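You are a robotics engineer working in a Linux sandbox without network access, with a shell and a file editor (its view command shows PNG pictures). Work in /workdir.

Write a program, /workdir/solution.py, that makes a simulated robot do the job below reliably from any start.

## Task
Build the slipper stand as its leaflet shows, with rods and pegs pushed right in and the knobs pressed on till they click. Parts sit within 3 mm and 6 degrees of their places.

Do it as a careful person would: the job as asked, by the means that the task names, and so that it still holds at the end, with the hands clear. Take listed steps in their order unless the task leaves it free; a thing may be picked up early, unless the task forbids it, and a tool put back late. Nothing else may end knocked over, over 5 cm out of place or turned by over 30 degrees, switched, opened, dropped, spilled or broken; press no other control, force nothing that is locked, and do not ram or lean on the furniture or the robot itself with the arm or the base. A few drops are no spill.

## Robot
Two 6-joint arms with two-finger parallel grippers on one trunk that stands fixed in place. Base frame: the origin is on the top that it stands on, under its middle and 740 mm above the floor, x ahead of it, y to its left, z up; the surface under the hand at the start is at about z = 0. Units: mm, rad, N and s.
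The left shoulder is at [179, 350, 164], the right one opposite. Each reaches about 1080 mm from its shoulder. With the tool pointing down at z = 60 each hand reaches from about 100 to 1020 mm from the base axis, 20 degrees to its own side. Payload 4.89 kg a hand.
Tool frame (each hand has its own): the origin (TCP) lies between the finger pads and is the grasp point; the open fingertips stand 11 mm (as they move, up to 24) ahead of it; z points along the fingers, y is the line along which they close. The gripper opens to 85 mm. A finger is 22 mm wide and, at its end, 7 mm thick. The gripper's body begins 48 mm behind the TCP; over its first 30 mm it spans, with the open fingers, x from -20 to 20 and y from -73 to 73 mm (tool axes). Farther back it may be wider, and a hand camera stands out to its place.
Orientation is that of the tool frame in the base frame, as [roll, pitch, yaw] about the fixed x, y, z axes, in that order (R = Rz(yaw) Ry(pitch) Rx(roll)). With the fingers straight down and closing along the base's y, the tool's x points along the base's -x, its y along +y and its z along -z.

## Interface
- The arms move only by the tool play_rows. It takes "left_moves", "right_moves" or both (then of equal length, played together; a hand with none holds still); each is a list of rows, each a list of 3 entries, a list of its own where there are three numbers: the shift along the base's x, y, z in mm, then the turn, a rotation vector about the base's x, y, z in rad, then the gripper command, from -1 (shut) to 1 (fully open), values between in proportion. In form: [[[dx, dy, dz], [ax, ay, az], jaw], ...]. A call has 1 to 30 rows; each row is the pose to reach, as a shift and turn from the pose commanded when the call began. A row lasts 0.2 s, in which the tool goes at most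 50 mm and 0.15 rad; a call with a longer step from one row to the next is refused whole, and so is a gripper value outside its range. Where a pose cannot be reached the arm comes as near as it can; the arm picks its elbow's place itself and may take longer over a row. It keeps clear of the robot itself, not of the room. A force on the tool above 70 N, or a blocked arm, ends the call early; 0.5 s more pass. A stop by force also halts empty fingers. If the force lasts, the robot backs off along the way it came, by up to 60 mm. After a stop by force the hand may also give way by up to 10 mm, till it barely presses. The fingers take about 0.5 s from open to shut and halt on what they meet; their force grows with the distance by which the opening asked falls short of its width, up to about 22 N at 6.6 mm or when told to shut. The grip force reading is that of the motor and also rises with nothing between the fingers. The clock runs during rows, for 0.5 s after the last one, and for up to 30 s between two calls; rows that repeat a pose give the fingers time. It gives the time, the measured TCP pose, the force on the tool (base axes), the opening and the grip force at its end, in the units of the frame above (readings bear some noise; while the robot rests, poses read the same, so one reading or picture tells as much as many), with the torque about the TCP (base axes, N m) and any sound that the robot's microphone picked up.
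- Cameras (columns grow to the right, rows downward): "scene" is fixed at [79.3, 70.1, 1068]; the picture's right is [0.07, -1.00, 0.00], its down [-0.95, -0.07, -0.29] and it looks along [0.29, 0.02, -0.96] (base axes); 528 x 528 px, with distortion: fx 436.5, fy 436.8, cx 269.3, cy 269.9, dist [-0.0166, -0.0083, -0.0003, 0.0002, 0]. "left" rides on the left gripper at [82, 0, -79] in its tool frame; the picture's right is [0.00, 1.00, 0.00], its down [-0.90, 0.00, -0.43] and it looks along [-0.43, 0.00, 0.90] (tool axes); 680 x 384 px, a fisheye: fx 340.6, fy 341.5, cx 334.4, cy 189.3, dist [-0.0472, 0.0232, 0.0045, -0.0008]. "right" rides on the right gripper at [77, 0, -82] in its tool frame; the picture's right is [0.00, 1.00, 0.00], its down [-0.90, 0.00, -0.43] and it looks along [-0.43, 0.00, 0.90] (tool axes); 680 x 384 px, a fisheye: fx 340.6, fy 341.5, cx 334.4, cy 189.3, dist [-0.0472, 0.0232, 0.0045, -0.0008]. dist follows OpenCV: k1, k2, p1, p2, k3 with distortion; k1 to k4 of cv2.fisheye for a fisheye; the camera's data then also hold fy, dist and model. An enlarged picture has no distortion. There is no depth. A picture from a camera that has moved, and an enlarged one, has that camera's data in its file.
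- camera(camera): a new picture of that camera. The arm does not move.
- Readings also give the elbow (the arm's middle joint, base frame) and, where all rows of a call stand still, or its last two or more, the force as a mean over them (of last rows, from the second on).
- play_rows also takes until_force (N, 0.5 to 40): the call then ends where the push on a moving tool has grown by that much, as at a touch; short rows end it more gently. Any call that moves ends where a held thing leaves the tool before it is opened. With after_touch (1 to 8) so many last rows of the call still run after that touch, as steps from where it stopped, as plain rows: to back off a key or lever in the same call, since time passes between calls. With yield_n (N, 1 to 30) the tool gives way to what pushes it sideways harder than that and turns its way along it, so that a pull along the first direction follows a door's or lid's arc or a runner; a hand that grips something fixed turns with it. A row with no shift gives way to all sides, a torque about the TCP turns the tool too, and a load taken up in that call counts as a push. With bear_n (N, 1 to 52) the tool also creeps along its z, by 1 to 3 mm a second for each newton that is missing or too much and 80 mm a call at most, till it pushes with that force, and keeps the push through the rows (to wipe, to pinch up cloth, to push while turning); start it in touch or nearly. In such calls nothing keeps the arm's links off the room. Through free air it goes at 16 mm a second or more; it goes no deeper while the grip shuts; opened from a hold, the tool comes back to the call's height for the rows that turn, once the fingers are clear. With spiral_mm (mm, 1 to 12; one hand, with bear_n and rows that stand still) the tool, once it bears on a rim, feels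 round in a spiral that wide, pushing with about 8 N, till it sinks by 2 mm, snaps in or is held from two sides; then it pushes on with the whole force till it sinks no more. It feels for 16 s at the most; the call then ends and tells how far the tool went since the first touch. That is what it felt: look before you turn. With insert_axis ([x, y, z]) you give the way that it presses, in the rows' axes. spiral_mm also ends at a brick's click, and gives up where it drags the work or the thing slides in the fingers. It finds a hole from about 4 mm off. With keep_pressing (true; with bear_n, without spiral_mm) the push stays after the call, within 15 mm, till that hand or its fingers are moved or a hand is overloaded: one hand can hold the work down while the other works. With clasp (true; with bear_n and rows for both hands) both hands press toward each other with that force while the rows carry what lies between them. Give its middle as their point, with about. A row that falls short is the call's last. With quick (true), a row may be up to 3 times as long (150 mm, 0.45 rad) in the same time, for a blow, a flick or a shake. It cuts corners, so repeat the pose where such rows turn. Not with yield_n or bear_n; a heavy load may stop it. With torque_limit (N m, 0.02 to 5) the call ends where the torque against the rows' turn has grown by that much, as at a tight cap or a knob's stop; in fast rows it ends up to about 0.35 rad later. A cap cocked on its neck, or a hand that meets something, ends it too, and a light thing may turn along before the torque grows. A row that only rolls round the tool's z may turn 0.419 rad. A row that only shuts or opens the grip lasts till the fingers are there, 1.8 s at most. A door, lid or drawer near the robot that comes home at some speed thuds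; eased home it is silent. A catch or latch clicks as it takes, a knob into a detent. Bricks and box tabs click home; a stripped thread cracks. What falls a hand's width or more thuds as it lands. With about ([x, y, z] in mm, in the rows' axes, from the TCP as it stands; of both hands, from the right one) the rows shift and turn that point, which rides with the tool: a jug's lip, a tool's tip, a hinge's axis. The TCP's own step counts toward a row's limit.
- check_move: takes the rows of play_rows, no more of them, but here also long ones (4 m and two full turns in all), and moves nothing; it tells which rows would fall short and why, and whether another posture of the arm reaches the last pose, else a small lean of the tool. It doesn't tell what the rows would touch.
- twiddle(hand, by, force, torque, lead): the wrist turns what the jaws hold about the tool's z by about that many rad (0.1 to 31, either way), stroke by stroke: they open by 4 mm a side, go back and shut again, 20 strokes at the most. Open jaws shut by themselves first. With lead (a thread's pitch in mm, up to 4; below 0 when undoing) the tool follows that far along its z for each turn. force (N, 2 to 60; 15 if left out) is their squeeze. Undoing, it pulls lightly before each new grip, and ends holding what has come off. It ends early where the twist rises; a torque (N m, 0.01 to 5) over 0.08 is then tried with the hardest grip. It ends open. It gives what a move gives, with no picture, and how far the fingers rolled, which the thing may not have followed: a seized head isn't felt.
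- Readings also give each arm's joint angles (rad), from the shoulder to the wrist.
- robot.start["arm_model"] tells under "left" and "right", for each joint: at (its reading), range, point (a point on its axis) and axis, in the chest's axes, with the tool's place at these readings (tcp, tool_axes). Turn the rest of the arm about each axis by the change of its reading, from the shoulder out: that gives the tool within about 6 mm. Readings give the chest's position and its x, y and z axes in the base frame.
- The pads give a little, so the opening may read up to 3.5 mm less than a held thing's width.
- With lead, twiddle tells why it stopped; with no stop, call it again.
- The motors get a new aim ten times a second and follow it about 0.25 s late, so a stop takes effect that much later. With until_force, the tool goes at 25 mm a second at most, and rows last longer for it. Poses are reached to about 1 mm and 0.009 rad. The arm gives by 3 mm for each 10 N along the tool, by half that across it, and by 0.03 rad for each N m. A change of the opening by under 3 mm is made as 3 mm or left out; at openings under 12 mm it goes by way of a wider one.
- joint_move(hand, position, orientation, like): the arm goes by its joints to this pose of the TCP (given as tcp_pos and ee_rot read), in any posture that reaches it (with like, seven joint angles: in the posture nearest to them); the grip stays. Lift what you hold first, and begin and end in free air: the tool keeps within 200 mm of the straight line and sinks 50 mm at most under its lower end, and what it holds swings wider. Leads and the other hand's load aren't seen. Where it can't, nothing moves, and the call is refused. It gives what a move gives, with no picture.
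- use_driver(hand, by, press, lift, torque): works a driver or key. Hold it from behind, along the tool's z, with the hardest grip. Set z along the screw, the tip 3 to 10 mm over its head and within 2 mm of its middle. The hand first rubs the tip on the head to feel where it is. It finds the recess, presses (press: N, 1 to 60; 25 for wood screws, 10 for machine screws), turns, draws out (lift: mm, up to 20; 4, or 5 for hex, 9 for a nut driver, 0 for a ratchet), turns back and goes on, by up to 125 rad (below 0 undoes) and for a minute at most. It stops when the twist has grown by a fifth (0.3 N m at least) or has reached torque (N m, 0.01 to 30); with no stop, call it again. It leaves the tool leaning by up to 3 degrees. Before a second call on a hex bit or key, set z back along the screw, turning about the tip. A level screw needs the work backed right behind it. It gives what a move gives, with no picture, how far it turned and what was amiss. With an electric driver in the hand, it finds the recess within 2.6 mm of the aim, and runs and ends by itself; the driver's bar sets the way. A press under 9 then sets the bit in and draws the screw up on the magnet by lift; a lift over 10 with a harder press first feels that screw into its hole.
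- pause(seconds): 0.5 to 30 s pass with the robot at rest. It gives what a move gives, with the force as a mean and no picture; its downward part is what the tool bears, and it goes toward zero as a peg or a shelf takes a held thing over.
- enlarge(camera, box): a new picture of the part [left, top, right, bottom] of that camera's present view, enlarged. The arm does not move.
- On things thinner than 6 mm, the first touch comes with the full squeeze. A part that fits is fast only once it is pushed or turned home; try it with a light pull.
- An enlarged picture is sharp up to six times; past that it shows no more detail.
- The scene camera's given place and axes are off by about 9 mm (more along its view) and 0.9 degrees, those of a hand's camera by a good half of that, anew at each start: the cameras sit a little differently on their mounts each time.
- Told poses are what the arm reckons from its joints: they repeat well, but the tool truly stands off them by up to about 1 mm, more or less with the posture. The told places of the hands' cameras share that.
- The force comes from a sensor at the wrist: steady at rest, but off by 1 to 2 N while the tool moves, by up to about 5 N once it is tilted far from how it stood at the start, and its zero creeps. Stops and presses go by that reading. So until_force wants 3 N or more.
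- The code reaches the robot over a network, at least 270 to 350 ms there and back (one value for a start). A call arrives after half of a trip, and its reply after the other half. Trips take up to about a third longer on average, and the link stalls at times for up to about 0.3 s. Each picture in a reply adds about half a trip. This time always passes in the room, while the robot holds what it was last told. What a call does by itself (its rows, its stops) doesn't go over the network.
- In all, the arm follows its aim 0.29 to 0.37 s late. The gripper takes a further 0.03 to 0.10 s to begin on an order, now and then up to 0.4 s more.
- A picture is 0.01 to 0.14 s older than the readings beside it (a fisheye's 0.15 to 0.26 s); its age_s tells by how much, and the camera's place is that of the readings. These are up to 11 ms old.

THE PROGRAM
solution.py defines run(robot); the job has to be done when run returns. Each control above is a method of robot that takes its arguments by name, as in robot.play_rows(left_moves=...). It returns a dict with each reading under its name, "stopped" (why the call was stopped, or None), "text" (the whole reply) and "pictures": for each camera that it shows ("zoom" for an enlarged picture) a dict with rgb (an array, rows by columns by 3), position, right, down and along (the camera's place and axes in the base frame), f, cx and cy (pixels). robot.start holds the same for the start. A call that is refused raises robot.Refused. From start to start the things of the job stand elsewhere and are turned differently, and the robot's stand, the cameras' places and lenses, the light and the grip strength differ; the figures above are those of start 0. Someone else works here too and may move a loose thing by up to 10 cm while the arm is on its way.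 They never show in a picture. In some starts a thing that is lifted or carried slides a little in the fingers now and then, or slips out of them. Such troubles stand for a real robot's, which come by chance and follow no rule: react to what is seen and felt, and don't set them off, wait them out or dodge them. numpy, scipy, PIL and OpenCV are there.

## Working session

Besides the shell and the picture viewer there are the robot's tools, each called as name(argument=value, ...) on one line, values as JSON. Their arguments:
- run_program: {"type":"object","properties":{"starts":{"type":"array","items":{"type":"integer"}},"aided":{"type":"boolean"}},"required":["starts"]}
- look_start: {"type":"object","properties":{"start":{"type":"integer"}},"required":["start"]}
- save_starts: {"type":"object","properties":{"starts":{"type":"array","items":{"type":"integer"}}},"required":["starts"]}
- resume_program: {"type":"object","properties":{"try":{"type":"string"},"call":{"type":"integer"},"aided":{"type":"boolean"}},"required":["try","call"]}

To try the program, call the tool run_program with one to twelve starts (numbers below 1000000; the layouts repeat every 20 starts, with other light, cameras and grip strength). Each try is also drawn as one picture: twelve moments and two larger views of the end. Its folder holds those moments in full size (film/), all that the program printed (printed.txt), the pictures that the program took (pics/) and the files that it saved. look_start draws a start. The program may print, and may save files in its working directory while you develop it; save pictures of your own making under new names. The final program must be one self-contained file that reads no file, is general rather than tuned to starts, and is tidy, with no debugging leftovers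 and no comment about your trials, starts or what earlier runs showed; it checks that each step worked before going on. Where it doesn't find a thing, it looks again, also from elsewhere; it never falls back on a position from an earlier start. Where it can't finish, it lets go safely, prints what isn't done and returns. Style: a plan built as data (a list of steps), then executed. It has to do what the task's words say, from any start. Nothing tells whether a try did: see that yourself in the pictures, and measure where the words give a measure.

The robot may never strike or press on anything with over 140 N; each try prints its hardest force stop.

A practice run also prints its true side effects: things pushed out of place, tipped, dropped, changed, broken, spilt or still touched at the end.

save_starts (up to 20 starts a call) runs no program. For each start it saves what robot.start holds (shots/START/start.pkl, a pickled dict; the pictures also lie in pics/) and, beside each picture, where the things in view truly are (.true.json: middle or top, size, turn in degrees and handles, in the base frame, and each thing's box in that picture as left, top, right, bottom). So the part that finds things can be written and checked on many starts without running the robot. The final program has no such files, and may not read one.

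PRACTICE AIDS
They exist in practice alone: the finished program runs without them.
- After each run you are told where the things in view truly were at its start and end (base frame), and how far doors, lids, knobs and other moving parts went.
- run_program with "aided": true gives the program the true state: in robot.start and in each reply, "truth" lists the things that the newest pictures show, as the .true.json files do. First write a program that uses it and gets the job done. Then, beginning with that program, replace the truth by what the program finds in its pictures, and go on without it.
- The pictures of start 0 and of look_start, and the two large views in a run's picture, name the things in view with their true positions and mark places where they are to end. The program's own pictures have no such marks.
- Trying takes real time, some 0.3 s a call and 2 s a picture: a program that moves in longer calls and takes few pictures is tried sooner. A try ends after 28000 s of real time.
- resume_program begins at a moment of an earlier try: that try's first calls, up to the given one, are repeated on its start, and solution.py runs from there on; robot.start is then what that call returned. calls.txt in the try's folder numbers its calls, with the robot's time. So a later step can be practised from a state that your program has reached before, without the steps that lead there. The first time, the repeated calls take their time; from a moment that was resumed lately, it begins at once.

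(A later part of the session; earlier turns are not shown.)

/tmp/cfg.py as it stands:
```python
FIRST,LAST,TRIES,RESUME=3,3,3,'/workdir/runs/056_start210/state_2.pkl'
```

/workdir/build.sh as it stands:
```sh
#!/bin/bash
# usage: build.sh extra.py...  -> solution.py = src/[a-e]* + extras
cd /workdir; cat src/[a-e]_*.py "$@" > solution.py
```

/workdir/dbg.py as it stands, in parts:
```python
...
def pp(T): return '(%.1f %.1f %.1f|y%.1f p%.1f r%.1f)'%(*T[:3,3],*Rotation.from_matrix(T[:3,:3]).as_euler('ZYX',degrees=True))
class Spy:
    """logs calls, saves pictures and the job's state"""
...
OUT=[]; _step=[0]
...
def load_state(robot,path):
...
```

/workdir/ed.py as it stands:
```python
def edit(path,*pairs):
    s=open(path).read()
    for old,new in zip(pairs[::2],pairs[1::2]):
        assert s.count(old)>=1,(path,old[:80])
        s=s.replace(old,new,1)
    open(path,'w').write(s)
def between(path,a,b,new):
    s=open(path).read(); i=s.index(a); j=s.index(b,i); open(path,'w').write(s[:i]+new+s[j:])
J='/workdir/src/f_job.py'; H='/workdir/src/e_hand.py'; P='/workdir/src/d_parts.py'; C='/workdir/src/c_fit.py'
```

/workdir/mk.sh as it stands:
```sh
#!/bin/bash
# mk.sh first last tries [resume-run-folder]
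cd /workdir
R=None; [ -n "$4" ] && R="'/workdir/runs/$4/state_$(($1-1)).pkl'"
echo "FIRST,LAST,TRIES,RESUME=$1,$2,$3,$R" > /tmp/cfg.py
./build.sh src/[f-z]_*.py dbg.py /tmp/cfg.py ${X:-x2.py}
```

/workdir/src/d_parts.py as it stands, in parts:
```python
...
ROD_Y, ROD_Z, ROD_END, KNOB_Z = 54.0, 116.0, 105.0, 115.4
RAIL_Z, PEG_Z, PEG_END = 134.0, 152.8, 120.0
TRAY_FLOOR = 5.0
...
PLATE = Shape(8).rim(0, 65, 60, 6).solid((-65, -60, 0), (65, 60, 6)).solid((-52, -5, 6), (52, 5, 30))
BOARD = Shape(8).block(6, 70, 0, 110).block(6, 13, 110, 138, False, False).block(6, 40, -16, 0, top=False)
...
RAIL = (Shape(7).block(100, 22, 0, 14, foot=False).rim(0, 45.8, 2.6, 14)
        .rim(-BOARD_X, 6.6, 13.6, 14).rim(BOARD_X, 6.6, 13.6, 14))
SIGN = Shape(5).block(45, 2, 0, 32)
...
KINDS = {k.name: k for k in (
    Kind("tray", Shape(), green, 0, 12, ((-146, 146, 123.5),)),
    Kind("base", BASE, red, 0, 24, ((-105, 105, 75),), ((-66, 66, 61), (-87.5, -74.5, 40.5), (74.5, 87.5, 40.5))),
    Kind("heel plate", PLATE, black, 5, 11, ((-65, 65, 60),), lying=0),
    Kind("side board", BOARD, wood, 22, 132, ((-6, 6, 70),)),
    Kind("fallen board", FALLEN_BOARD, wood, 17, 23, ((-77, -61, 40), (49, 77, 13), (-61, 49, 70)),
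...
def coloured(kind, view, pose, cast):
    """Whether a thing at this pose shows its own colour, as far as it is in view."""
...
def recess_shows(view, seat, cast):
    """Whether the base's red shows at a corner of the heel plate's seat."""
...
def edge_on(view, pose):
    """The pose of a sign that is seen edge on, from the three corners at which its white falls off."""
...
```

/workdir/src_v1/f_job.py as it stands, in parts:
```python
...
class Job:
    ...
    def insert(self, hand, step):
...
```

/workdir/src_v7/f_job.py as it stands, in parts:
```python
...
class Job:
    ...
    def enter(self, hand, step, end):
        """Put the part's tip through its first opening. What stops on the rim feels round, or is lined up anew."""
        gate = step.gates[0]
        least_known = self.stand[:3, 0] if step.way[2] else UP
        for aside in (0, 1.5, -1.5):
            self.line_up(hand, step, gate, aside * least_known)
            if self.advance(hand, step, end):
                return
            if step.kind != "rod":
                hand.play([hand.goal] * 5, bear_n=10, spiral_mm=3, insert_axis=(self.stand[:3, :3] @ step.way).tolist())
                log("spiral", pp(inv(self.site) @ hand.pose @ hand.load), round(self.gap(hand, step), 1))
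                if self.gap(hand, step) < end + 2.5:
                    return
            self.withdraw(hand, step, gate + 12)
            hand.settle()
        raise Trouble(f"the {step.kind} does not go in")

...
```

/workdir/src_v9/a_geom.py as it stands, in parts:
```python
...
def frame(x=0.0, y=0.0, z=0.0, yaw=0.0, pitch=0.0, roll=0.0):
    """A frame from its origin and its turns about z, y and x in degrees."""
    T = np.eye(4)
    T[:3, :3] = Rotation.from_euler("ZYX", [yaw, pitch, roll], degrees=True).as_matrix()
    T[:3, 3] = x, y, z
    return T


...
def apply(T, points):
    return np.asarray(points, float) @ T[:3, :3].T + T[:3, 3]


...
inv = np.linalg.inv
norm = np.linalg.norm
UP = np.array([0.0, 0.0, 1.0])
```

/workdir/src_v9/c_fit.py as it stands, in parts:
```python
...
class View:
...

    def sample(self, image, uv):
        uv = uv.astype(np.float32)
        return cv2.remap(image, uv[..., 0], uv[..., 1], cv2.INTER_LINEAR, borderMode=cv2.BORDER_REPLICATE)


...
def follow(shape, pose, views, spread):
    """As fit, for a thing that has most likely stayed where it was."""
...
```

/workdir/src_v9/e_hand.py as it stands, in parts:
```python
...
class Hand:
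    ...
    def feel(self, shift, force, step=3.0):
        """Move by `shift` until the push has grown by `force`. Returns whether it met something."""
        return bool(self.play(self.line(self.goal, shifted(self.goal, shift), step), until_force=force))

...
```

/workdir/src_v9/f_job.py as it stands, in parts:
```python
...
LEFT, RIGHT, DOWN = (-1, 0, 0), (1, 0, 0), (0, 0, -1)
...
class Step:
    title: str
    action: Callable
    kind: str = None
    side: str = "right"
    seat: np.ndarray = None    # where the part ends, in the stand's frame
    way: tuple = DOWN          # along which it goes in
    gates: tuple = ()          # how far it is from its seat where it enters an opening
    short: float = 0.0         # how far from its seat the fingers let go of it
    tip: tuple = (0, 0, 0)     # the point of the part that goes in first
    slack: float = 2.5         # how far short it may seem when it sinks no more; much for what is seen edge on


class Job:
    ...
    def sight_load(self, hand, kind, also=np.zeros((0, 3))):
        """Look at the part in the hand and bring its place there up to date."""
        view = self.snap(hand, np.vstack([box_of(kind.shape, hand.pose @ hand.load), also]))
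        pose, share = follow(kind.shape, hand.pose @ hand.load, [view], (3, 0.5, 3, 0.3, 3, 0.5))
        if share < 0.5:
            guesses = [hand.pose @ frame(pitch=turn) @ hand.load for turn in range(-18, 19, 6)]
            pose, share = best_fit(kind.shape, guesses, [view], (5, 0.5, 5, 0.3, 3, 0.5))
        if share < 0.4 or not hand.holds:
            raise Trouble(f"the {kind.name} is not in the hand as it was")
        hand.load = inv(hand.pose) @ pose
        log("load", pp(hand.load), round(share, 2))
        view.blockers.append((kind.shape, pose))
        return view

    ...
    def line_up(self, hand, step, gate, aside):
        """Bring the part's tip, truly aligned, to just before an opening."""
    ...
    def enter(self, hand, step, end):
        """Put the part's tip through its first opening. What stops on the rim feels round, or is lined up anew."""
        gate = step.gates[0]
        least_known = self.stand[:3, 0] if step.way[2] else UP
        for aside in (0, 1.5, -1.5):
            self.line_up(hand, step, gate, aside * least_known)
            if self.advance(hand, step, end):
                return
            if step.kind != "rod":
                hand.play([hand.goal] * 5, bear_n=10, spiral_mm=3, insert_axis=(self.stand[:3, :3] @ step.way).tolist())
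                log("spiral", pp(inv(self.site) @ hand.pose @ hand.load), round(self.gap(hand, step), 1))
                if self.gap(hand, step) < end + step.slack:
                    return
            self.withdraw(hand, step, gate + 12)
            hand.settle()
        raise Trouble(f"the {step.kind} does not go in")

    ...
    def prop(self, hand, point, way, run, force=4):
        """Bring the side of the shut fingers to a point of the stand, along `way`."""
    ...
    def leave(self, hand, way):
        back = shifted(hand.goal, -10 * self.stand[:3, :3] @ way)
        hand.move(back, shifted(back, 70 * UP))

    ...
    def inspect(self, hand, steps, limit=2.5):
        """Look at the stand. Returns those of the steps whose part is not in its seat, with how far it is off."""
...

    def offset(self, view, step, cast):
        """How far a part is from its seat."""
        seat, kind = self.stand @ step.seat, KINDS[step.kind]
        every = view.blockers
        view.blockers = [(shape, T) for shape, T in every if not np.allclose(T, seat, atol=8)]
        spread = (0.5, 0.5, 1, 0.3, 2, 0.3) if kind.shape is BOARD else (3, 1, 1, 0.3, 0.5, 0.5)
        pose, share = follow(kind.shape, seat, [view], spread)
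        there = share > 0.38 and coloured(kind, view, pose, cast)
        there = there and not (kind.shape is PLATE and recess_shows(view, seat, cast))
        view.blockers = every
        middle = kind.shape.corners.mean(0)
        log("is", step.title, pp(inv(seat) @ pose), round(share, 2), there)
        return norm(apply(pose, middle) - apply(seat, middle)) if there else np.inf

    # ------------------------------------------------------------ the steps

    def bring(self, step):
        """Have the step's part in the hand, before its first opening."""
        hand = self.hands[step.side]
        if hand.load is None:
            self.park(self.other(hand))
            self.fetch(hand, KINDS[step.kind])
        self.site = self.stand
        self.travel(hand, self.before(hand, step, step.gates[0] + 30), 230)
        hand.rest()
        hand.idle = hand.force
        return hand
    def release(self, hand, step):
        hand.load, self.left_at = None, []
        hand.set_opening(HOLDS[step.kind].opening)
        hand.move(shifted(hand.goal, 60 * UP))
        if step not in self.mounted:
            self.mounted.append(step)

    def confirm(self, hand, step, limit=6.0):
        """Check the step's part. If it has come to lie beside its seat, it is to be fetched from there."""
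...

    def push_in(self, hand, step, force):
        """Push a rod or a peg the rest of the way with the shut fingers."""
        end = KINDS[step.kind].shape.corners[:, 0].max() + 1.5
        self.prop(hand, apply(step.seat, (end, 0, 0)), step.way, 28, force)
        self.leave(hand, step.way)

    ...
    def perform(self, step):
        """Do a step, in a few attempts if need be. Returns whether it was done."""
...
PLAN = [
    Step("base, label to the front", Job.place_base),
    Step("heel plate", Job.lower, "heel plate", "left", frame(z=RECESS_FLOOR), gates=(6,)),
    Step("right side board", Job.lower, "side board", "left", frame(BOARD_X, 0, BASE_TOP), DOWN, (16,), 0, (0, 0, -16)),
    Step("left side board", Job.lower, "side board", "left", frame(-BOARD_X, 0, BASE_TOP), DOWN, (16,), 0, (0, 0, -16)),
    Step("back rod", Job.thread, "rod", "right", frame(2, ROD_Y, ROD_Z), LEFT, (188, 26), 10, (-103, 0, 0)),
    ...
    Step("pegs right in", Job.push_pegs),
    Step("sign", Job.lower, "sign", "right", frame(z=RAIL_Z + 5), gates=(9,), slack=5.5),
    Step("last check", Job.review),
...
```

```bash
cd /workdir && cat /tmp/c4.py; echo -----; cat /tmp/c3.py; echo ----; cat /tmp/e.py; cat v.py; tail -60 runs/055_start204/printed.txt | cut -c1-260 | grep -v '^ *$' | head -70
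```

```text
exec(open('/workdir/v.py').read().split("if __name__")[0])
import re
from multiprocessing import Pool
def one(f):
    t=open(f).read(); run=f.split('/')[-2]
    if '=== step 13' not in t: return []
    L=t[t.index('=== step 13'):].split('\n'); out=[]; first=None
    for i,l in enumerate(L):
        m=re.match(r'\s+fit(\d+) SIGN~',l)
        if m: n=m[1]
        if l.startswith('is sign'):
            d=load_fit(run,n); v=d['views'][0]; seat=d['guess']
            base=list(v.blockers)
            v.blockers=base+[(SIGN,seat)]
            rail,rs=follow(RAIL,seat@frame(z=-5),[v],(2,1,0.5,0.1,0.1,0.5))
            v.blockers=base+[(RAIL,seat@frame(z=-5))]
            s2=rail@frame(z=5)
            p,sh=follow(SIGN,s2,[v],(1,.5,.3,.3,2,.3))
            off=norm(apply(p,SIGN.corners)-apply(s2,SIGN.corners),axis=1).max()
            out.append((off,sh,rs,run,n,pp(inv(seat)@s2),pp(inv(s2)@p)))
    return out
with Pool(4) as P: R=sum(P.map(one,sorted(glob.glob('/workdir/runs/0[35]*/printed.txt'))),[])
print(len(R))
for key in (lambda r:-r[0],lambda r:r[1],lambda r:r[2]):
    for r in sorted(R,key=key)[:7]: print('%.1f %.2f %.2f'%r[:3],*r[3:])
    print()
-----
exec(open('/workdir/v.py').read().split("if __name__")[0])
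import json
def pic(f):
    j=json.load(open(f[:-3]+'json')); j['rgb']=cv2.imread(f)[:,:,::-1].copy(); return View(j)
for run,ns,st in (('064_start300',(768,771,773,776,761),frame(400,115,0,-94)),('064_start310',(613,617,619,638,642),frame(381,120,0,-88))):
    fs=sorted(glob.glob(f'/workdir/runs/{run}/pics/*_zoom.png'))
    cast=colour_cast(pic(fs[1])); print(run,'cast',cast)
    for n in ns:
        v=pic(f'/workdir/runs/{run}/pics/{n}_zoom.png')
        rail,s=best_fit(RAIL,[st@frame(a,b,134) for a in(-5,5) for b in (-5,5)],[v],(4,4,4,1,1,1))
        v.blockers=[(RAIL,rail)]; seat=rail@frame(z=5)
        for spread in ((3,1,1,.3,.5,.5),(1,.5,.3,.3,2,.3)):
            p,sh=follow(SIGN,seat,[v],spread)
            pts=apply(p,[(x,0,32) for x in range(-27,28,9)])
            a,b,l=tint(v.sample(v.rgb,v.project(pts[None])),cast)
            print(n,'rail %.2f'%s,pp(inv(seat)@p),'%.2f'%sh,coloured(KINDS['sign'],v,p,cast),'%.2f %.2f %.2f'%(a.mean(),b.mean(),l.mean()-np.median(tint(v.rgb[::8,::8])[2])))
----
import sys; sys.path.insert(0,'/workdir')
from ed import *
between(P,'def edge_on(','def colour_cast(','''def edge_on(view, pose):
    """The pose of a sign that is seen edge on, from the three corners at which its white falls off."""
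    x, y = np.meshgrid(np.arange(-60, 66, 0.1), (-0.7, 0, 0.7))
    blue = view.sample(view.tones, view.project(apply(pose, np.dstack([x, y, 0 * x + 32]))))[..., 2].mean(0)
    x, eye = x[0], apply(inv(pose), view.eye)

    def end(tone, low, high):
        return x[(np.convolve(tone, np.repeat([-1, 1], 4), "same") * np.sign(x) * (x > low) * (x < high)).argmax()]

    far, top = end(blue ** 2, -58, -28), end(blue, 40, 50)
    seen = np.array([(far, 0, 32), (top, 0, 32), (end(np.log(blue), top + 5, top + 12), 0, 32)])
    corners, across = np.array([(-45, 0, 32), (45, 0, 32), (45, 0, 0)]), unit(np.cross(seen - eye, (0, 1, 0)))
    lever = np.c_[across[:, [0, 2]], np.cross(corners, across)[:, 1]]
    dx, dz, pitch = np.linalg.solve(lever, ((seen - corners) * across).sum(1))
    return pose @ twist(np.array([dx, 0, dz, 0, pitch, 0]))


''')
exec(open('/workdir/dev.py').read())
def load_fit(run,n):
    d=pickle.load(open(sorted(glob.glob(f'/workdir/runs/{run}/fit{int(n):03d}.pkl'))[0],'rb'))
    vs=[]
    for x in d['views']:
        v=View.__new__(View); v.rgb=cv2.imdecode(x['jpg'],1); v.pose=x['pose']; v.f=x['f']; v.centre=x['centre']; v.fisheye=None
        v.blockers=[]
        for sol,T in x['blockers']:
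            s=Shape(); s.solids=sol; v.blockers.append((s,T))
        v.tones=cv2.GaussianBlur(v.rgb.astype(np.float32),(0,0),1.0)+25; vs.append(v)
    d['views']=vs; return d
def bright(im,g=0.6): return (255*(im/255.)**g).astype(np.uint8)
if __name__=='__main__':
    ims=[]
    for a in sys.argv[3:]:
        raw=a.endswith('r'); a=a.rstrip('r'); n,_,k=a.partition('.')
        d=load_fit(sys.argv[1],n); v=d['views'][int(k or -1)]
        im=bright(np.ascontiguousarray(v.rgb[:,:,::-1]),0.7)
        if not raw: im=overlay(v,globals()[d['name']] if d['name'] in globals() else BASE,d['pose'],im)
        cv2.putText(im,a,(5,25),0,0.8,(0,255,0),2); ims.append(im)
    size=int(sys.argv[2]); sheet(ims,min(len(ims),1400//size),size=size)
   #645 r n2  [397.1, -20.8, 198.1] F [0.5, 0.0, -0.6] M [-0.01, 0.04, -0.01] w 4.0 
   fit309 SIGN~ (395.8 -20.3 157.6|y-91.6 p0.3 r-0.0) 0.91
load (0.0 0.0 40.6|y-0.0 p-0.2 r-179.9) 0.91
   fit310 RAIL~ (397.1 -20.5 134.1|y-91.6 p-0.0 r-0.0) 0.91
   #647 r n1 {'until_force': 5} [398.2, -20.4, 193.9] F [0.5, 0.5, -0.3] M [-0.08, 0.05, -0.01] w 4.0 
   #648 r n1 {'until_force': 5} [397.6, -21.4, 190.5] F [0.4, -0.1, -0.7] M [0.01, 0.05, 0.0] w 4.0 
lined (0.9 0.4 149.9|y0.0 p0.3 r-0.0) [  0.88   0.41 149.85]
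   #649 r n3 {'until_force': 5} [398.2, -21.1, 182.1] F [0.6, 0.4, 0.5] M [-0.01, 0.02, -0.01] w 4.0 stopped in row 3 (right hand): TOUCH
part (0.5 1.0 141.5|y0.0 p0.4 r-0.0) 2.5
   #650 r n3  [398.1, -21.1, 182.1] F [0.2, 0.2, -0.2] M [-0.03, 0.01, 0.0] w 24.0 
   #651 r n2  [397.8, -21.1, 241.8] F [0.2, 0.3, -1.0] M [-0.04, 0.0, -0.04] w 24.0 
settle False [ 0.36 -0.07 -0.3 ]
   #653 r n14  [352.4, -20.2, 303.5] F [0.8, 0.2, -0.7] M [-0.03, 0.09, -0.03] w 85.2 
   fit311 BASE~ (396.1 -22.0 -0.2|y-91.6 p-0.0 r0.0) 0.97
   fit312 SIGN~ (396.6 -21.0 139.4|y-91.7 p0.0 r-0.0) 0.59
   fit313 SIGN (399.4 -21.0 141.2|y-91.5 p-0.2 r-0.1) 0.63
is sign (-0.9 0.5 0.4|y-0.1 p0.0 r-0.0) 0.59 True
STATE 13 after call 654
=== step 14 last check
   #655 r n1  [352.0, -21.0, 303.2] F [1.1, 0.3, -0.6] M [-0.05, 0.14, -0.03] w 85.2 
   fit314 BASE~ (396.3 -21.9 -0.2|y-91.6 p-0.0 r0.0) 0.99
   fit315 PLATE~ (396.5 -22.4 18.0|y-91.5 p-0.0 r0.0) 0.94
is heel plate (0.5 0.3 -0.0|y0.1 p-0.0 r0.0) 0.94 True
   fit316 BOARD~ (394.4 -102.4 24.6|y-91.7 p-0.2 r-0.0) 0.93
is right side board (-0.5 0.4 0.6|y-0.1 p-0.2 r-0.0) 0.93 True
   fit317 BOARD~ (398.7 59.0 24.1|y-91.5 p-0.5 r-0.1) 0.76
   fit318 BOARD (398.8 59.4 24.4|y-91.5 p-0.2 r-0.0) 0.80
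is left side board (0.0 0.1 0.1|y0.1 p-0.5 r-0.1) 0.76 True
   fit319 ROD~ (450.4 -25.0 115.7|y-91.4 p-0.2 r-0.0) 0.83
   fit320 ROD (450.6 -24.8 116.0|y-91.7 p0.0 r0.0) 0.88
is back rod (-0.4 0.1 -0.3|y0.3 p-0.2 r-0.0) 0.83 True
   fit321 ROD~ (342.9 -21.9 116.3|y-91.7 p0.1 r-0.0) 0.90
is front rod (-0.5 0.7 0.3|y-0.1 p0.1 r-0.0) 0.9 True
   fit322 KNOB~ (453.3 77.1 115.7|y-91.6 p-0.0 r0.0) 0.79
   fit323 KNOB (453.6 77.2 115.8|y-91.5 p-0.1 r-0.0) 0.76
is back knob (-1.1 0.3 0.3|y0.0 p-0.0 r0.0) 0.79 True
   fit324 KNOB~ (345.8 79.3 115.5|y-91.6 p0.0 r-0.0) 0.56
   fit325 KNOB (346.2 80.6 115.6|y-91.6 p-0.0 r-0.0) 0.76
is front knob (-1.6 1.1 0.2|y0.0 p-0.0 r-0.0) 0.76 True
   fit326 RAIL~ (397.4 -20.8 133.6|y-91.4 p0.0 r-0.1) 0.81
   fit327 RAIL (397.2 -20.2 134.0|y-91.4 p-0.0 r-0.1) 0.87
is cross rail (-1.1 1.1 -0.4|y0.2 p0.0 r-0.1) 0.81 True
   fit328 PEG~ (394.1 -111.5 152.4|y-91.2 p-0.2 r-0.0) 0.45
   fit329 PEG (394.3 -110.8 152.8|y-91.2 p-0.2 r-0.0) 0.71
is right peg (-1.1 0.6 0.0|y0.4 p-0.2 r-0.0) 0.71 True
   fit330 PEG~ (399.2 68.7 153.2|y88.5 p-0.0 r-0.0) 0.45
   fit331 PEG (400.2 70.9 152.8|y88.3 p0.2 r-0.0) 0.64
is left peg (2.9 -1.3 -0.0|y-0.1 p0.2 r-0.0) 0.64 True
   fit332 SIGN~ (397.1 -20.3 139.1|y-91.7 p-0.1 r0.0) 0.77
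   fit333 SIGN (399.8 -21.0 141.0|y-91.5 p-0.1 r-0.1) 0.63
is sign (-1.7 0.8 0.1|y-0.1 p-0.1 r0.0) 0.77 True
   #657 r n5  [359.5, -46.4, 303.3] F [0.4, 0.3, -0.7] M [-0.05, 0.04, -0.02] w 85.2 
   fit334 BASE~ (396.3 -22.0 -0.3|y-91.7 p-0.0 r0.0) 0.90
   fit335 PEG~ (399.7 68.8 153.1|y88.5 p0.2 r0.0) 0.78
   fit336 PEG (399.8 69.0 153.1|y88.5 p0.1 r0.0) 0.81
is left peg (0.8 -0.6 0.3|y0.2 p0.2 r0.0) 0.78 True
   #659 r n8  [379.9, -330.1, 330.2] F [0.5, 0.7, -0.7] M [-0.11, 0.06, -0.03] w 85.2 
STATE 14 after call 659
['13:sign does not go in', '13:sign does not go in', '13:sign is not in hand']
```

```bash
cd /workdir && head -20 src/a_geom.py && cat > /tmp/e2.py <<'EOF'
import sys; sys.path.insert(0,'/workdir')
from ed import *
edit(C,'''    def sample(self, image, uv):''','''    def without(self, shape, pose):
        """This view, with the thing that is about there not counted as being in the way."""
        view = copy(self)
        view.blockers = [(s, T) for s, T in self.blockers if not (s is shape and np.allclose(T, pose, atol=8))]
        return view

    def sample(self, image, uv):''')
edit(P,'RAIL_Z, PEG_Z, PEG_END = 134.0, 152.8, 120.0','RAIL_Z, PEG_Z, PEG_END, SIGN_Z = 134.0, 152.8, 120.0, 139.0')
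edit(J,'''    slack: float = 2.5         # how far short it may seem when it sinks no more; much for what is seen edge on
''','',
'end + step.slack','end + 2.5',
'Step("sign", Job.lower, "sign", "right", frame(z=RAIL_Z + 5), gates=(9,), slack=5.5),',
'Step("sign", Job.slot_in, "sign", "right", frame(z=SIGN_Z), gates=(9,)),',
'''        pose, share = follow(kind.shape, hand.pose @ hand.load, [view], (3, 0.5, 3, 0.3, 3, 0.5))
''','''        pose = hand.pose @ hand.load
        pose = edge_on(view, edge_on(view, pose)) if kind.shape is SIGN else pose
        pose, share = follow(kind.shape, pose, [view], (3, 0.5, 3, 0.3, 3, 0.5))
''',
'''    def push_in(self, hand, step, force):''','''    def slot_in(self, step):
        """The sign. If an end of it is left resting on the slot's rim, it is nudged in from either side."""
        hand = self.hands[step.side]
        if step not in self.mounted:
            self.bring(step)
            self.enter(hand, step, 0)
            self.release(hand, step)
        if self.inspect(hand, [step], 3):
            for way in (LEFT, RIGHT):
                self.prop(hand, apply(step.seat, (-44 * way[0], 0, 32)), way, 12, 3)
                self.leave(hand, way)
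            self.confirm(hand, step, 3)

    def push_in(self, hand, step, force):''')
between(J,'''    def offset(self, view, step, cast):''','''    # ------------------------------------------------------------ the steps''','''    def offset(self, view, step, cast):
        """How far a part is from its seat."""
        seat, kind = self.stand @ step.seat, KINDS[step.kind]
        view = view.without(kind.shape, seat)
        if kind.shape is SIGN:
            return self.sign_offset(view, cast)
        spread = (0.5, 0.5, 1, 0.3, 2, 0.3) if kind.shape is BOARD else (3, 1, 1, 0.3, 0.5, 0.5)
        pose, share = follow(kind.shape, seat, [view], spread)
        there = share > 0.38 and coloured(kind, view, pose, cast)
        there = there and not (kind.shape is PLATE and recess_shows(view, seat, cast))
        middle = kind.shape.corners.mean(0)
        log("is", step.title, pp(inv(seat) @ pose), round(share, 2), there)
        return norm(apply(pose, middle) - apply(seat, middle)) if there else np.inf

    def sign_offset(self, view, cast):
        """How far the sign's worst corner is from where the rail's slot has it."""
        rail = self.stand @ frame(z=RAIL_Z)
        railless = view.without(RAIL, rail)
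        railless.blockers.append((SIGN, self.stand @ frame(z=SIGN_Z)))
        seat = follow(RAIL, rail, [railless], (2, 1, 0.5, 0.1, 0.1, 0.5))[0] @ frame(z=SIGN_Z - RAIL_Z)
        pose, share = follow(SIGN, seat, [view], (1, 0.5, 0.3, 0.3, 2, 0.3))
        there = share > 0.65 and coloured(KINDS["sign"], view, pose, cast)
        log("is sign", pp(inv(seat) @ pose), round(share, 2), there)
        return norm(apply(pose, SIGN.corners) - apply(seat, SIGN.corners), axis=1).max() if there else np.inf

''')
EOF
python /tmp/e2.py
```

```text
"""Builds the slipper stand as its leaflet shows.

The hands' cameras find each part by its colour and outline and measure its pose by fitting its edges.
PLAN, at the end, lists the steps. Each one fetches a part, lines it up by sight, puts it in by feel and
checks it; a step that fails is begun again from what the cameras then show.
"""
import itertools
from dataclasses import dataclass
from typing import Callable

import cv2
import numpy as np
from scipy.optimize import least_squares
from scipy.spatial.transform import Rotation

# ---------------------------------------------------------------- frames (mm, 4x4 matrices)


def frame(x=0.0, y=0.0, z=0.0, yaw=0.0, pitch=0.0, roll=0.0):
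    """A frame from its origin and its turns about z, y and x in degrees."""
```

```bash
cd /workdir && cat > /tmp/e2.py <<'EOF'
import sys; sys.path.insert(0,'/workdir')
from ed import *
edit('/workdir/src/a_geom.py','import itertools\n','import itertools\nfrom copy import copy\n')
edit(J,'''        view = view.without(kind.shape, seat)
        if kind.shape is SIGN:
            return self.sign_offset(view, cast)
''','''        if kind.shape is SIGN:
            return self.sign_offset(view, cast)
        view = view.without(kind.shape, seat)
''',
'''        railless = view.without(RAIL, rail)
        railless.blockers.append((SIGN, self.stand @ frame(z=SIGN_Z)))
        seat = follow(RAIL, rail, [railless], (2, 1, 0.5, 0.1, 0.1, 0.5))[0] @ frame(z=SIGN_Z - RAIL_Z)
''','''        rail, _ = follow(RAIL, rail, [view.without(RAIL, rail)], (2, 1, 0.5, 0.1, 0.1, 0.5))
        seat = rail @ frame(z=SIGN_Z - RAIL_Z)
        view = view.without(SIGN, seat)
''')
EOF
python /tmp/e2.py; ./mk.sh 13 14 3 055_start204; awk 'length>120' src/*.py | grep -v 'log('
```

```text
(no output)
```

resume_program(try="055_start204", call=517)

```text
start 204: the program ran to its end; ended at 909 s after 31 calls; force stops 0; side effects: none; picture: runs/065_start204/film.png
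truly, at the start (base frame, mm): slipper stand base middle [307.0, -22.0, 12.0], turned -56.0 degrees; heel plate middle [433.0, 231.0, 20.0], turned -91.0 degrees; cross rail middle [399.0, -338.0, 20.0], turned -91.0 degrees; slipper sign middle [470.0, -280.0, 22.0], turned -91.0 degrees; side board middle [432.0, 403.0, 86.0], turned -91.0 degrees; brass rod middle [289.0, -338.0, 22.0], turned -1.0 degrees; locking peg middle [308.0, 214.0, 22.0], turned 179.0 degrees; side board middle [430.0, 343.0, 86.0], turned -91.0 degrees; brass rod middle [334.0, -339.0, 22.0], turned -1.0 degrees; locking peg middle [468.0, -420.0, 22.0], turned -173.0 degrees; rod knob middle [312.0, 376.0, 22.0], turned -1.0 degrees; rod knob middle [311.0, 306.0, 22.0], turned -1.0 degrees; slipper stand leaflet middle [610.0, -28.0, 133.0], turned -91.0 degrees; rod tray middle [381.0, -338.0, 10.0], turned -91.0 degrees; board tray middle [394.0, 292.0, 11.0], turned -91.0 degrees
truly, at the end (base frame, mm): slipper stand base middle [396.0, -21.0, 12.0], turned -92.0 degrees; heel plate middle [397.0, -22.0, 33.0], turned -91.0 degrees; cross rail middle [396.0, -22.0, 141.0], turned -92.0 degrees; slipper sign middle [395.0, -23.0, 155.0], turned -92.0 degrees; side board middle [399.0, 59.0, 88.0], turned -92.0 degrees; brass rod middle [451.0, -26.0, 115.0], turned -2.0 degrees; locking peg middle [400.0, 68.0, 152.0], turned 178.0 degrees; side board middle [394.0, -103.0, 88.0], turned -92.0 degrees; brass rod middle [342.0, -23.0, 115.0], turned -2.0 degrees; locking peg middle [394.0, -112.0, 152.0], turned -2.0 degrees; rod knob middle [346.0, 80.0, 115.0], turned -2.0 degrees; rod knob middle [454.0, 76.0, 115.0], turned -2.0 degrees; board tray middle [394.0, 292.0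, 11.0], turned -91.0 degrees; rod tray middle [381.0, -338.0, 10.0], turned -91.0 degrees; slipper stand leaflet middle [610.0, -28.0, 133.0], turned -91.0 degrees
                                                                                                                                                                                                                                                                                                                                                                                                                                                                                                                                                                                                                                                                                                                                                                                                                                                                                                                                                                                                                                                                                                                                                                                                                                                                                                                                                                                                                                                                                                                                                                                                                                                                                                                                                                                                                                                                                                                                                                                                                                                                                                                                                                                                                                                                                                                           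                                                                                                                                                                                                                                                                     
[]
```

```bash
cd /workdir && cut -c1-200 runs/065_start204/printed.txt | grep -v '^ *$' | grep -v '  fit' | head -70; cat > x14.py <<'EOF'
CASE=CASES
def run(robot):
    import traceback
    job=load_state(Spy(robot),RESUME)
    step=PLAN[13]
    try:
        h=job.bring(step)
        job.line_up(h,step,9,CASE*job.stand[:3,0])
        h.feel(-4*UP,3,2)
        print('AT',pp(inv(job.site)@h.pose@h.load))
        job.release(h,step)
        for i in (13,14):
            if not job.perform(PLAN[i]): OUT.append('GAVE UP'); break
    except Exception: print(traceback.format_exc()[-900:]); OUT.append('CRASH')
    print(' '*2600); print(OUT)
EOF
sed 's/CASES/3.0/' x14.py > /tmp/x14.py; X=/tmp/x14.py ./mk.sh 13 14 3 055_start204
```

```text
=== step 13 sign
   #518 r n9  [450.4, -330.3, 422.7] F [-0.3, 0.1, -1.4] M [0.0, -0.03, -0.01] w 85.2 
found sign [(0.89, '(470.5 -280.5 6.0|y88.6 p0.0 r0.0)'), (0.65, '(506.5 -196.5 6.0|y88.6 p0.0 r0.0)'), (0.64, '(550.0 -232.5 6.0|y12.2 p0.0 r0.0)'), (0.38, '(263.5 -247.5 6.0|y88.6 p0.0 r0.0)')]
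   #520 r n4  [466.2, -280.2, 269.4] F [0.4, 0.4, -0.8] M [-0.06, 0.02, -0.01] w 85.2 
   #522 r n6  [527.7, -253.9, 260.4] F [-0.1, 0.4, -0.7] M [-0.06, -0.02, 0.01] w 85.2 
grip (0.0 0.0 40.8|y-0.0 p0.0 r180.0) 435
   #525 r n13  [472.0, -280.4, 92.7] F [0.0, 0.2, -1.2] M [-0.02, -0.02, -0.02] w 24.0 
   #527 r n1  [471.3, -280.2, 77.1] F [0.7, 0.4, -0.6] M [-0.05, 0.07, 0.0] w 24.0 
   #528 r n6 {'until_force': 5} [471.7, -280.5, 47.3] F [0.2, 0.3, -0.7] M [-0.04, 0.02, 0.0] w 24.0 
   #530 r n3  [471.5, -280.5, 47.3] F [-0.6, 0.7, -0.4] M [-0.08, 0.06, 0.04] w 4.0 
width 4.0 force [-0.6  0.7 -0.4]
   #531 r n4  [471.1, -280.6, 87.4] F [0.2, -0.2, -0.9] M [0.03, 0.01, -0.03] w 4.0 
width 4.0 force [ 0.5 -0.1 -0.6] [ 0.02  0.06 -0.03] load (0.0 -0.0 40.5|y-0.0 p0.0 r180.0)
   #533 r n11  [395.8, -20.8, 218.3] F [0.4, -0.1, -0.9] M [0.02, 0.03, 0.0] w 4.0 
load (0.0 0.2 41.0|y-0.1 p0.0 r-179.9) 0.98
   #536 r n2  [396.0, -22.6, 198.1] F [0.4, 0.4, -0.4] M [-0.04, 0.03, -0.01] w 4.0 
load (0.1 0.2 41.0|y-0.1 p0.0 r-179.9) 0.93
   #538 r n1 {'until_force': 5} [396.8, -23.0, 194.8] F [0.0, 0.4, -0.7] M [-0.06, -0.02, -0.01] w 4.0 
   #539 r n1 {'until_force': 5} [395.5, -23.4, 190.8] F [0.8, 0.3, -0.8] M [-0.04, 0.09, -0.01] w 4.0 
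lined (0.7 -0.5 149.8|y-0.2 p0.2 r0.0) [  0.73  -0.51 149.76]
   #540 r n3 {'until_force': 5} [395.9, -23.1, 180.5] F [0.2, 0.3, 0.3] M [-0.11, 0.01, -0.01] w 4.0 stopped in row 3 (right hand): TOUCH
part (0.4 -0.1 139.5|y-0.2 p0.2 r0.0) 0.5
   #541 r n3  [395.9, -23.0, 180.5] F [-0.1, 0.2, -0.5] M [-0.03, -0.02, 0.0] w 24.0 
   #542 r n2  [395.6, -23.2, 240.3] F [0.7, 0.1, -1.4] M [-0.01, 0.09, -0.02] w 24.0 
settle False [-0.16 -0.33 -0.2 ]
   #544 r n14  [351.6, -20.4, 302.9] F [1.0, 0.0, -1.4] M [0.01, 0.1, -0.03] w 85.2 
is sign (0.3 -0.1 0.0|y-0.1 p0.4 r0.1) 1.0 True
STATE 13 after call 545
=== step 14 last check
   #546 r n1  [351.8, -20.3, 302.8] F [1.2, 0.3, -1.3] M [-0.04, 0.13, -0.02] w 85.2 
is heel plate (0.6 0.2 0.2|y0.2 p-0.0 r0.0) 1.0 True
is right side board (0.4 -0.5 0.5|y-0.1 p-0.2 r0.1) 0.8 True
is left side board (0.1 -0.0 -0.1|y-0.1 p0.2 r-0.0) 0.8 True
is back rod (0.7 0.1 -0.2|y-0.0 p-0.1 r0.0) 0.93 True
is front rod (0.1 -0.5 -0.0|y-0.4 p0.1 r-0.0) 0.97 True
is back knob (-0.0 0.1 0.0|y-0.0 p-0.0 r0.0) 0.72 True
is front knob (-0.5 0.4 0.1|y-0.1 p-0.0 r0.0) 0.67 True
is cross rail (0.6 -0.8 -0.5|y-0.1 p0.2 r0.1) 0.92 True
is right peg (0.5 -0.0 -0.3|y-0.1 p-0.0 r-0.0) 0.71 True
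is left peg (-0.5 -0.5 -0.5|y-0.0 p0.1 r-0.0) 0.78 True
is sign (0.3 -0.1 0.0|y-0.1 p0.2 r0.1) 1.0 True
   #548 r n8  [379.6, -329.5, 330.0] F [0.5, 0.3, -0.8] M [-0.05, 0.07, -0.02] w 85.2 
STATE 14 after call 548
[]
```

resume_program(try="055_start204", call=517)

```text
start 204: the program ran to its end; ended at 1062 s after 113 calls; force stops 0; side effects: none; picture: runs/066_start204/film.png
truly, at the start (base frame, mm): slipper stand base middle [307.0, -22.0, 12.0], turned -56.0 degrees; heel plate middle [433.0, 231.0, 20.0], turned -91.0 degrees; cross rail middle [399.0, -338.0, 20.0], turned -91.0 degrees; slipper sign middle [470.0, -280.0, 22.0], turned -91.0 degrees; side board middle [432.0, 403.0, 86.0], turned -91.0 degrees; brass rod middle [289.0, -338.0, 22.0], turned -1.0 degrees; locking peg middle [308.0, 214.0, 22.0], turned 179.0 degrees; side board middle [430.0, 343.0, 86.0], turned -91.0 degrees; brass rod middle [334.0, -339.0, 22.0], turned -1.0 degrees; locking peg middle [468.0, -420.0, 22.0], turned -173.0 degrees; rod knob middle [312.0, 376.0, 22.0], turned -1.0 degrees; rod knob middle [311.0, 306.0, 22.0], turned -1.0 degrees; slipper stand leaflet middle [610.0, -28.0, 133.0], turned -91.0 degrees; rod tray middle [381.0, -338.0, 10.0], turned -91.0 degrees; board tray middle [394.0, 292.0, 11.0], turned -91.0 degrees
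truly, at the end (base frame, mm): slipper stand base middle [396.0, -21.0, 12.0], turned -92.0 degrees; heel plate middle [397.0, -22.0, 33.0], turned -91.0 degrees; cross rail middle [396.0, -22.0, 141.0], turned -92.0 degrees; slipper sign middle [396.0, -25.0, 160.0], turned -92.0 degrees; side board middle [399.0, 59.0, 88.0], turned -92.0 degrees; brass rod middle [451.0, -26.0, 115.0], turned -2.0 degrees; locking peg middle [400.0, 68.0, 152.0], turned 178.0 degrees; side board middle [394.0, -103.0, 88.0], turned -92.0 degrees; brass rod middle [342.0, -23.0, 115.0], turned -2.0 degrees; locking peg middle [394.0, -112.0, 152.0], turned -2.0 degrees; rod knob middle [346.0, 80.0, 115.0], turned -2.0 degrees; rod knob middle [454.0, 76.0, 115.0], turned -2.0 degrees; board tray middle [394.0, 292.0, 11.0], turned -91.0 degrees; rod tray middle [381.0, -338.0, 10.0], turned -91.0 degrees; slipper stand leaflet middle [610.0, -28.0, 133.0], turned -91.0 degrees
                                                                                                                                                                                                                                                                                                                                                                                                                                                                                                                                                                                                                                                                                                                                                                                                                                                                                                                                                                                                                                                                                                                                                                                                                                                                                                                                                                                                                                                                         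                                                                                                                                                                                                                                                                                                                                                                                                                                                                                                                                                                                                                                                                                                                                                                                                                                                                                            
["13:something is in fingers' way", "13:something is in fingers' way", "13:something is in fingers' way", "13:something is in fingers' way", "13:something is in fingers' way", "13:something is in fingers' way", 'GAVE UP']
```

```bash
cd /workdir && cut -c1-200 runs/066_start204/printed.txt | grep -v '^ *$' | sed -n '/^AT/,$p' | head -60
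```

```text
AT (3.9 -0.2 148.1|y-0.0 p-0.2 r-0.1)
   #541 r n3  [395.4, -26.3, 189.9] F [0.7, 0.4, -0.2] M [-0.05, 0.07, -0.01] w 24.0 
   #542 r n2  [395.0, -26.5, 249.7] F [0.6, -0.1, -0.6] M [0.01, 0.06, -0.03] w 24.0 
=== step 13 sign
settle False [-0.28 -0.65 -0.2 ]
   #544 r n14  [351.8, -20.4, 303.2] F [1.1, 0.0, -1.4] M [-0.01, 0.11, -0.04] w 85.2 
   fit013 BASE~ (396.3 -21.9 -0.2|y-91.7 p-0.0 r0.0) 0.94
   fit014 RAIL~ (395.9 -22.3 133.8|y-91.8 p0.0 r0.0) 0.90
   fit015 SIGN~ (396.1 -22.0 138.8|y-91.8 p0.4 r-0.0) 0.41
   fit016 SIGN (397.8 -23.9 139.3|y-91.6 p-4.4 r-0.4) 0.84
is sign (1.5 2.0 0.5|y0.2 p-4.4 r-0.4) 0.84 True
   #546 r n5  [359.2, -46.2, 303.2] F [0.5, 0.2, -0.9] M [-0.03, 0.06, -0.02] w 85.2 
   fit017 BASE~ (396.3 -22.1 -0.2|y-91.8 p-0.0 r0.0) 0.89
   fit018 RAIL~ (395.7 -22.5 133.8|y-91.9 p-0.0 r0.0) 0.89
   fit019 SIGN~ (395.8 -22.1 138.8|y-92.1 p0.8 r0.0) 0.28
   fit020 SIGN (397.5 -24.8 139.1|y-91.6 p-3.6 r-0.3) 0.83
is sign (2.2 1.8 0.3|y0.3 p-3.5 r-0.3) 0.83 True
   #548 r n7  [355.0, -6.2, 303.4] F [0.8, -0.1, -0.5] M [0.02, 0.08, -0.02] w 85.2 
   fit021 BASE~ (396.4 -21.5 -0.0|y-91.6 p0.0 r0.0) 0.84
   fit022 BASE (396.5 -21.5 -0.0|y-91.6 p0.0 r0.0) 0.88
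   fit023 RAIL~ (396.0 -22.2 133.9|y-91.8 p0.0 r0.0) 0.74
   fit024 RAIL (396.0 -22.3 133.9|y-91.8 p0.0 r0.0) 0.75
   fit025 SIGN~ (396.2 -22.2 138.9|y-91.8 p0.8 r-0.0) 0.35
   fit026 SIGN (397.9 -24.7 139.4|y-91.6 p-3.7 r-0.4) 0.69
is sign (2.4 1.9 0.5|y0.2 p-3.7 r-0.4) 0.69 True
   #550 r n15  [394.5, -88.4, 212.5] F [0.3, 0.2, -0.5] M [-0.03, 0.02, -0.02] w 0.0 
   #551 r n5 {'until_force': 5} [394.5, -88.1, 192.0] F [0.7, -0.1, -0.1] M [0.01, 0.04, -0.02] w 0.0 stopped in row 5 (right hand): TOUCH
sign: something is in the fingers' way
TROUBLE something is in the fingers' way
settle False [-0.05  0.39  0.  ]
   #555 r n16  [379.5, -330.1, 329.7] F [0.8, 0.2, -0.7] M [-0.01, 0.11, -0.02] w 0.0 
=== step 13 sign
   #556 r n7  [352.0, -20.0, 302.8] F [0.7, 0.0, -0.6] M [-0.01, 0.05, -0.02] w 85.2 
   fit027 BASE~ (396.3 -21.3 -0.2|y-91.7 p-0.0 r0.0) 0.94
   fit028 RAIL~ (395.9 -22.1 133.7|y-91.8 p0.0 r0.0) 0.85
   fit029 RAIL (395.9 -22.2 133.7|y-91.8 p0.0 r0.0) 0.89
   fit030 SIGN~ (396.2 -21.8 138.8|y-91.8 p0.4 r-0.0) 0.41
   fit031 SIGN (397.8 -23.7 139.2|y-91.6 p-4.3 r-0.4) 0.82
is sign (1.6 2.0 0.5|y0.2 p-4.3 r-0.4) 0.82 True
   #558 r n5  [359.1, -45.5, 303.0] F [0.6, 0.1, -1.0] M [-0.01, 0.06, -0.03] w 85.2 
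   fit032 BASE~ (396.4 -21.9 -0.2|y-91.7 p-0.0 r0.0) 0.87
   fit033 RAIL~ (395.8 -22.3 133.9|y-91.9 p-0.0 r0.0) 0.91
   fit034 SIGN~ (395.9 -22.4 138.9|y-91.9 p1.0 r0.0) 0.30
   fit035 SIGN (397.5 -24.5 139.2|y-91.6 p-3.5 r-0.3) 0.80
is sign (2.1 1.8 0.3|y0.3 p-3.5 r-0.3) 0.8 True
   #560 r n7  [355.6, -5.6, 303.0] F [0.5, 0.1, -0.4] M [-0.02, 0.05, -0.02] w 85.2 
   fit036 BASE~ (396.1 -21.6 -0.0|y-91.5 p0.0 r-0.0) 0.92
   fit037 RAIL~ (395.7 -22.3 134.0|y-91.7 p0.0 r0.0) 0.76
   fit038 RAIL (395.7 -22.2 134.0|y-91.8 p0.0 r0.0) 0.74
   fit039 SIGN~ (395.9 -22.1 139.1|y-91.8 p0.7 r-0.0) 0.35
   fit040 SIGN (397.6 -25.0 139.5|y-91.5 p-3.8 r-0.4) 0.80
is sign (2.7 2.0 0.5|y0.3 p-3.8 r-0.4) 0.8 True
   #562 r n15  [394.0, -88.7, 212.7] F [0.3, 0.5, -0.5] M [-0.07, 0.02, -0.02] w 0.0 
   #563 r n5 {'until_force': 5} [394.1, -88.5, 192.3] F [0.5, 0.5, 0.2] M [-0.1, 0.0, 0.0] w 0.0 stopped in row 5 (right hand): TOUCH
sign: something is in the fingers' way
TROUBLE something is in the fingers' way
settle False [-0.24  0.11  0.  ]
   #567 r n15  [379.8, -330.6, 329.8] F [0.5, 0.4, -0.8] M [-0.06, 0.07, -0.02] w 0.0 
   #568 r n8  [464.6, -21.4, 421.9] F [0.1, 0.2, -1.1] M [-0.02, 0.0, -0.01] w 0.0 
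   fit041 BASE (396.9 -13.7 0.1|y-91.9 p-0.0 r-0.0) 0.45
```

```bash
cd /workdir && python - <<'EOF'
from ed import *
edit(J,'(-44 * way[0], 0, 32)), way, 12, 3)','(-41 * way[0], 0, 42)), way, 14, 3)',
'"""The sign. If an end of it is left resting on the slot\'s rim, it is nudged in from either side."""',
'"""The sign. An end that is left standing on the slot\'s rim is swept in by fingers that pass just over it."""')
EOF
sed 's/CASES/3.0/' x14.py > /tmp/x14.py; X=/tmp/x14.py ./mk.sh 13 14 3 055_start204
```

```text
(no output)
```

resume_program(try="055_start204", call=517)

```text
start 204: the program ran to its end; ended at 942 s after 48 calls; force stops 0; side effects: none; picture: runs/067_start204/film.png
truly, at the start (base frame, mm): slipper stand base middle [307.0, -22.0, 12.0], turned -56.0 degrees; heel plate middle [433.0, 231.0, 20.0], turned -91.0 degrees; cross rail middle [399.0, -338.0, 20.0], turned -91.0 degrees; slipper sign middle [470.0, -280.0, 22.0], turned -91.0 degrees; side board middle [432.0, 403.0, 86.0], turned -91.0 degrees; brass rod middle [289.0, -338.0, 22.0], turned -1.0 degrees; locking peg middle [308.0, 214.0, 22.0], turned 179.0 degrees; side board middle [430.0, 343.0, 86.0], turned -91.0 degrees; brass rod middle [334.0, -339.0, 22.0], turned -1.0 degrees; locking peg middle [468.0, -420.0, 22.0], turned -173.0 degrees; rod knob middle [312.0, 376.0, 22.0], turned -1.0 degrees; rod knob middle [311.0, 306.0, 22.0], turned -1.0 degrees; slipper stand leaflet middle [610.0, -28.0, 133.0], turned -91.0 degrees; rod tray middle [381.0, -338.0, 10.0], turned -91.0 degrees; board tray middle [394.0, 292.0, 11.0], turned -91.0 degrees
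truly, at the end (base frame, mm): slipper stand base middle [396.0, -21.0, 12.0], turned -92.0 degrees; heel plate middle [397.0, -22.0, 33.0], turned -91.0 degrees; cross rail middle [396.0, -22.0, 141.0], turned -92.0 degrees; slipper sign middle [397.0, -21.0, 155.0], turned -92.0 degrees; side board middle [399.0, 59.0, 88.0], turned -92.0 degrees; brass rod middle [451.0, -26.0, 115.0], turned -2.0 degrees; locking peg middle [400.0, 68.0, 152.0], turned 178.0 degrees; side board middle [394.0, -102.0, 88.0], turned -92.0 degrees; brass rod middle [342.0, -22.0, 115.0], turned -2.0 degrees; locking peg middle [394.0, -112.0, 152.0], turned -2.0 degrees; rod knob middle [346.0, 81.0, 115.0], turned -2.0 degrees; rod knob middle [454.0, 77.0, 115.0], turned -2.0 degrees; board tray middle [394.0, 292.0, 11.0], turned -91.0 degrees; rod tray middle [381.0, -338.0, 10.0], turned -91.0 degrees; slipper stand leaflet middle [610.0, -28.0, 133.0], turned -91.0 degrees
                                                                                                                                                                                                                                                                                                                                                                                                                                                                                                                                                                                                                                                                                                                                                                                                                                                                                                                                                                                                                                                                                                                                                                                                                                                                                                                                                                                                                                                                         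                                                                                                                                                                                                                                                                                                                                                                                                                                                                                                                                                                                                                                                                                                                                                                                                                                                                                                                                                                                                                                                                                                                       
[]
```

```bash
cd /workdir && cut -c1-200 runs/067_start204/printed.txt | grep -v '^ *$' | grep -v '  fit' | sed -n '/^AT/,$p' | head -50; sed 's/CASES/-4.0/' x14.py > /tmp/x14.py; X=/tmp/x14.py ./mk.sh 13 14 3 055_start204
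```

```text
AT (2.6 -0.7 148.3|y0.0 p0.1 r0.1)
   #541 r n3  [395.2, -25.1, 189.5] F [0.4, 0.0, -0.8] M [0.02, 0.04, 0.0] w 24.0 
   #542 r n2  [395.0, -25.5, 249.9] F [0.3, 0.5, -1.0] M [-0.07, 0.04, -0.03] w 24.0 
=== step 13 sign
settle False [-0.31  0.15  0.4 ]
   #544 r n14  [351.9, -20.7, 302.7] F [0.9, 0.0, -1.1] M [0.0, 0.1, -0.02] w 85.2 
is sign (1.8 2.2 0.5|y0.2 p-3.8 r-0.4) 0.86 True
   #546 r n5  [359.3, -45.3, 302.8] F [0.6, 0.4, -0.9] M [-0.06, 0.05, -0.03] w 85.2 
is sign (1.3 1.9 0.4|y0.2 p-3.5 r-0.3) 0.83 True
   #548 r n7  [355.0, -5.8, 303.4] F [0.6, 0.0, -1.2] M [-0.01, 0.04, -0.02] w 85.2 
is sign (1.9 2.1 0.4|y0.3 p-3.7 r-0.4) 0.88 True
   #550 r n15  [394.7, -87.6, 222.6] F [0.2, 0.4, -0.4] M [-0.06, 0.01, -0.01] w 0.0 
   #551 r n5 {'until_force': 5} [394.5, -87.6, 197.7] F [0.2, 0.2, -1.0] M [-0.02, 0.01, -0.01] w 0.0 
   #552 r n5 {'until_force': 3} [395.1, -73.5, 197.3] F [0.2, -0.3, -0.7] M [0.05, 0.0, -0.02] w 0.0 
prop (51.8 0.3 197.3|y0.1 p0.0 r179.8)
   #553 r n3  [394.6, -83.9, 267.7] F [0.3, 0.0, -1.2] M [0.01, 0.02, -0.04] w 0.0 
settle False [ 0.09 -0.2   0.07]
   #555 r n20  [397.5, 27.9, 228.6] F [1.4, -0.2, -1.2] M [0.03, 0.16, -0.02] w 0.0 
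   #556 r n3  [398.3, 43.9, 222.4] F [0.4, 0.2, -1.0] M [-0.03, 0.02, -0.01] w 0.0 
   #557 r n5 {'until_force': 5} [398.3, 43.7, 197.1] F [0.3, 0.7, -0.3] M [-0.1, 0.03, -0.02] w 0.0 
   #558 r n5 {'until_force': 3} [397.9, 30.7, 197.3] F [0.5, 0.5, -0.7] M [-0.08, 0.05, -0.02] w 0.0 
prop (-52.5 0.1 197.3|y-179.8 p0.2 r179.9)
   #559 r n3  [398.0, 40.4, 267.3] F [0.7, 0.1, -0.9] M [-0.01, 0.07, -0.04] w 0.0 
settle False [-0.06  0.16 -0.33]
   #561 r n13  [352.3, -21.0, 303.5] F [0.4, 0.1, -0.9] M [-0.03, 0.04, -0.03] w 85.2 
is sign (-0.8 0.4 0.1|y0.0 p-0.3 r-0.0) 1.0 True
=== step 14 last check
   #563 r n1  [352.2, -20.8, 303.6] F [0.8, -0.1, -0.7] M [0.01, 0.11, -0.03] w 85.2 
is heel plate (0.7 0.1 0.4|y0.2 p-0.0 r0.0) 0.97 True
is right side board (0.4 -0.4 0.3|y-0.1 p-0.5 r0.1) 0.8 True
is left side board (0.0 0.2 0.1|y-0.2 p-0.0 r0.0) 0.73 True
is back rod (0.3 0.4 -0.2|y0.1 p-0.0 r-0.0) 0.93 True
is front rod (-0.1 -0.4 -0.2|y-0.4 p0.1 r-0.0) 0.97 True
is back knob (-0.3 0.3 0.3|y-0.1 p-0.0 r0.0) 0.66 True
is front knob (-1.7 1.0 0.2|y0.0 p0.0 r-0.0) 0.7 True
is cross rail (-0.0 -0.3 -0.4|y-0.1 p0.1 r0.1) 0.89 True
is right peg (-0.3 0.2 0.1|y-0.4 p0.1 r-0.0) 0.83 True
is left peg (0.1 -0.7 -0.3|y-0.1 p0.1 r-0.0) 0.69 True
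is sign (-0.8 0.4 0.1|y-0.0 p0.0 r-0.0) 1.0 True
   #565 r n8  [379.5, -330.0, 329.9] F [0.4, 0.2, -0.7] M [-0.03, 0.06, -0.02] w 85.2 
[]
```

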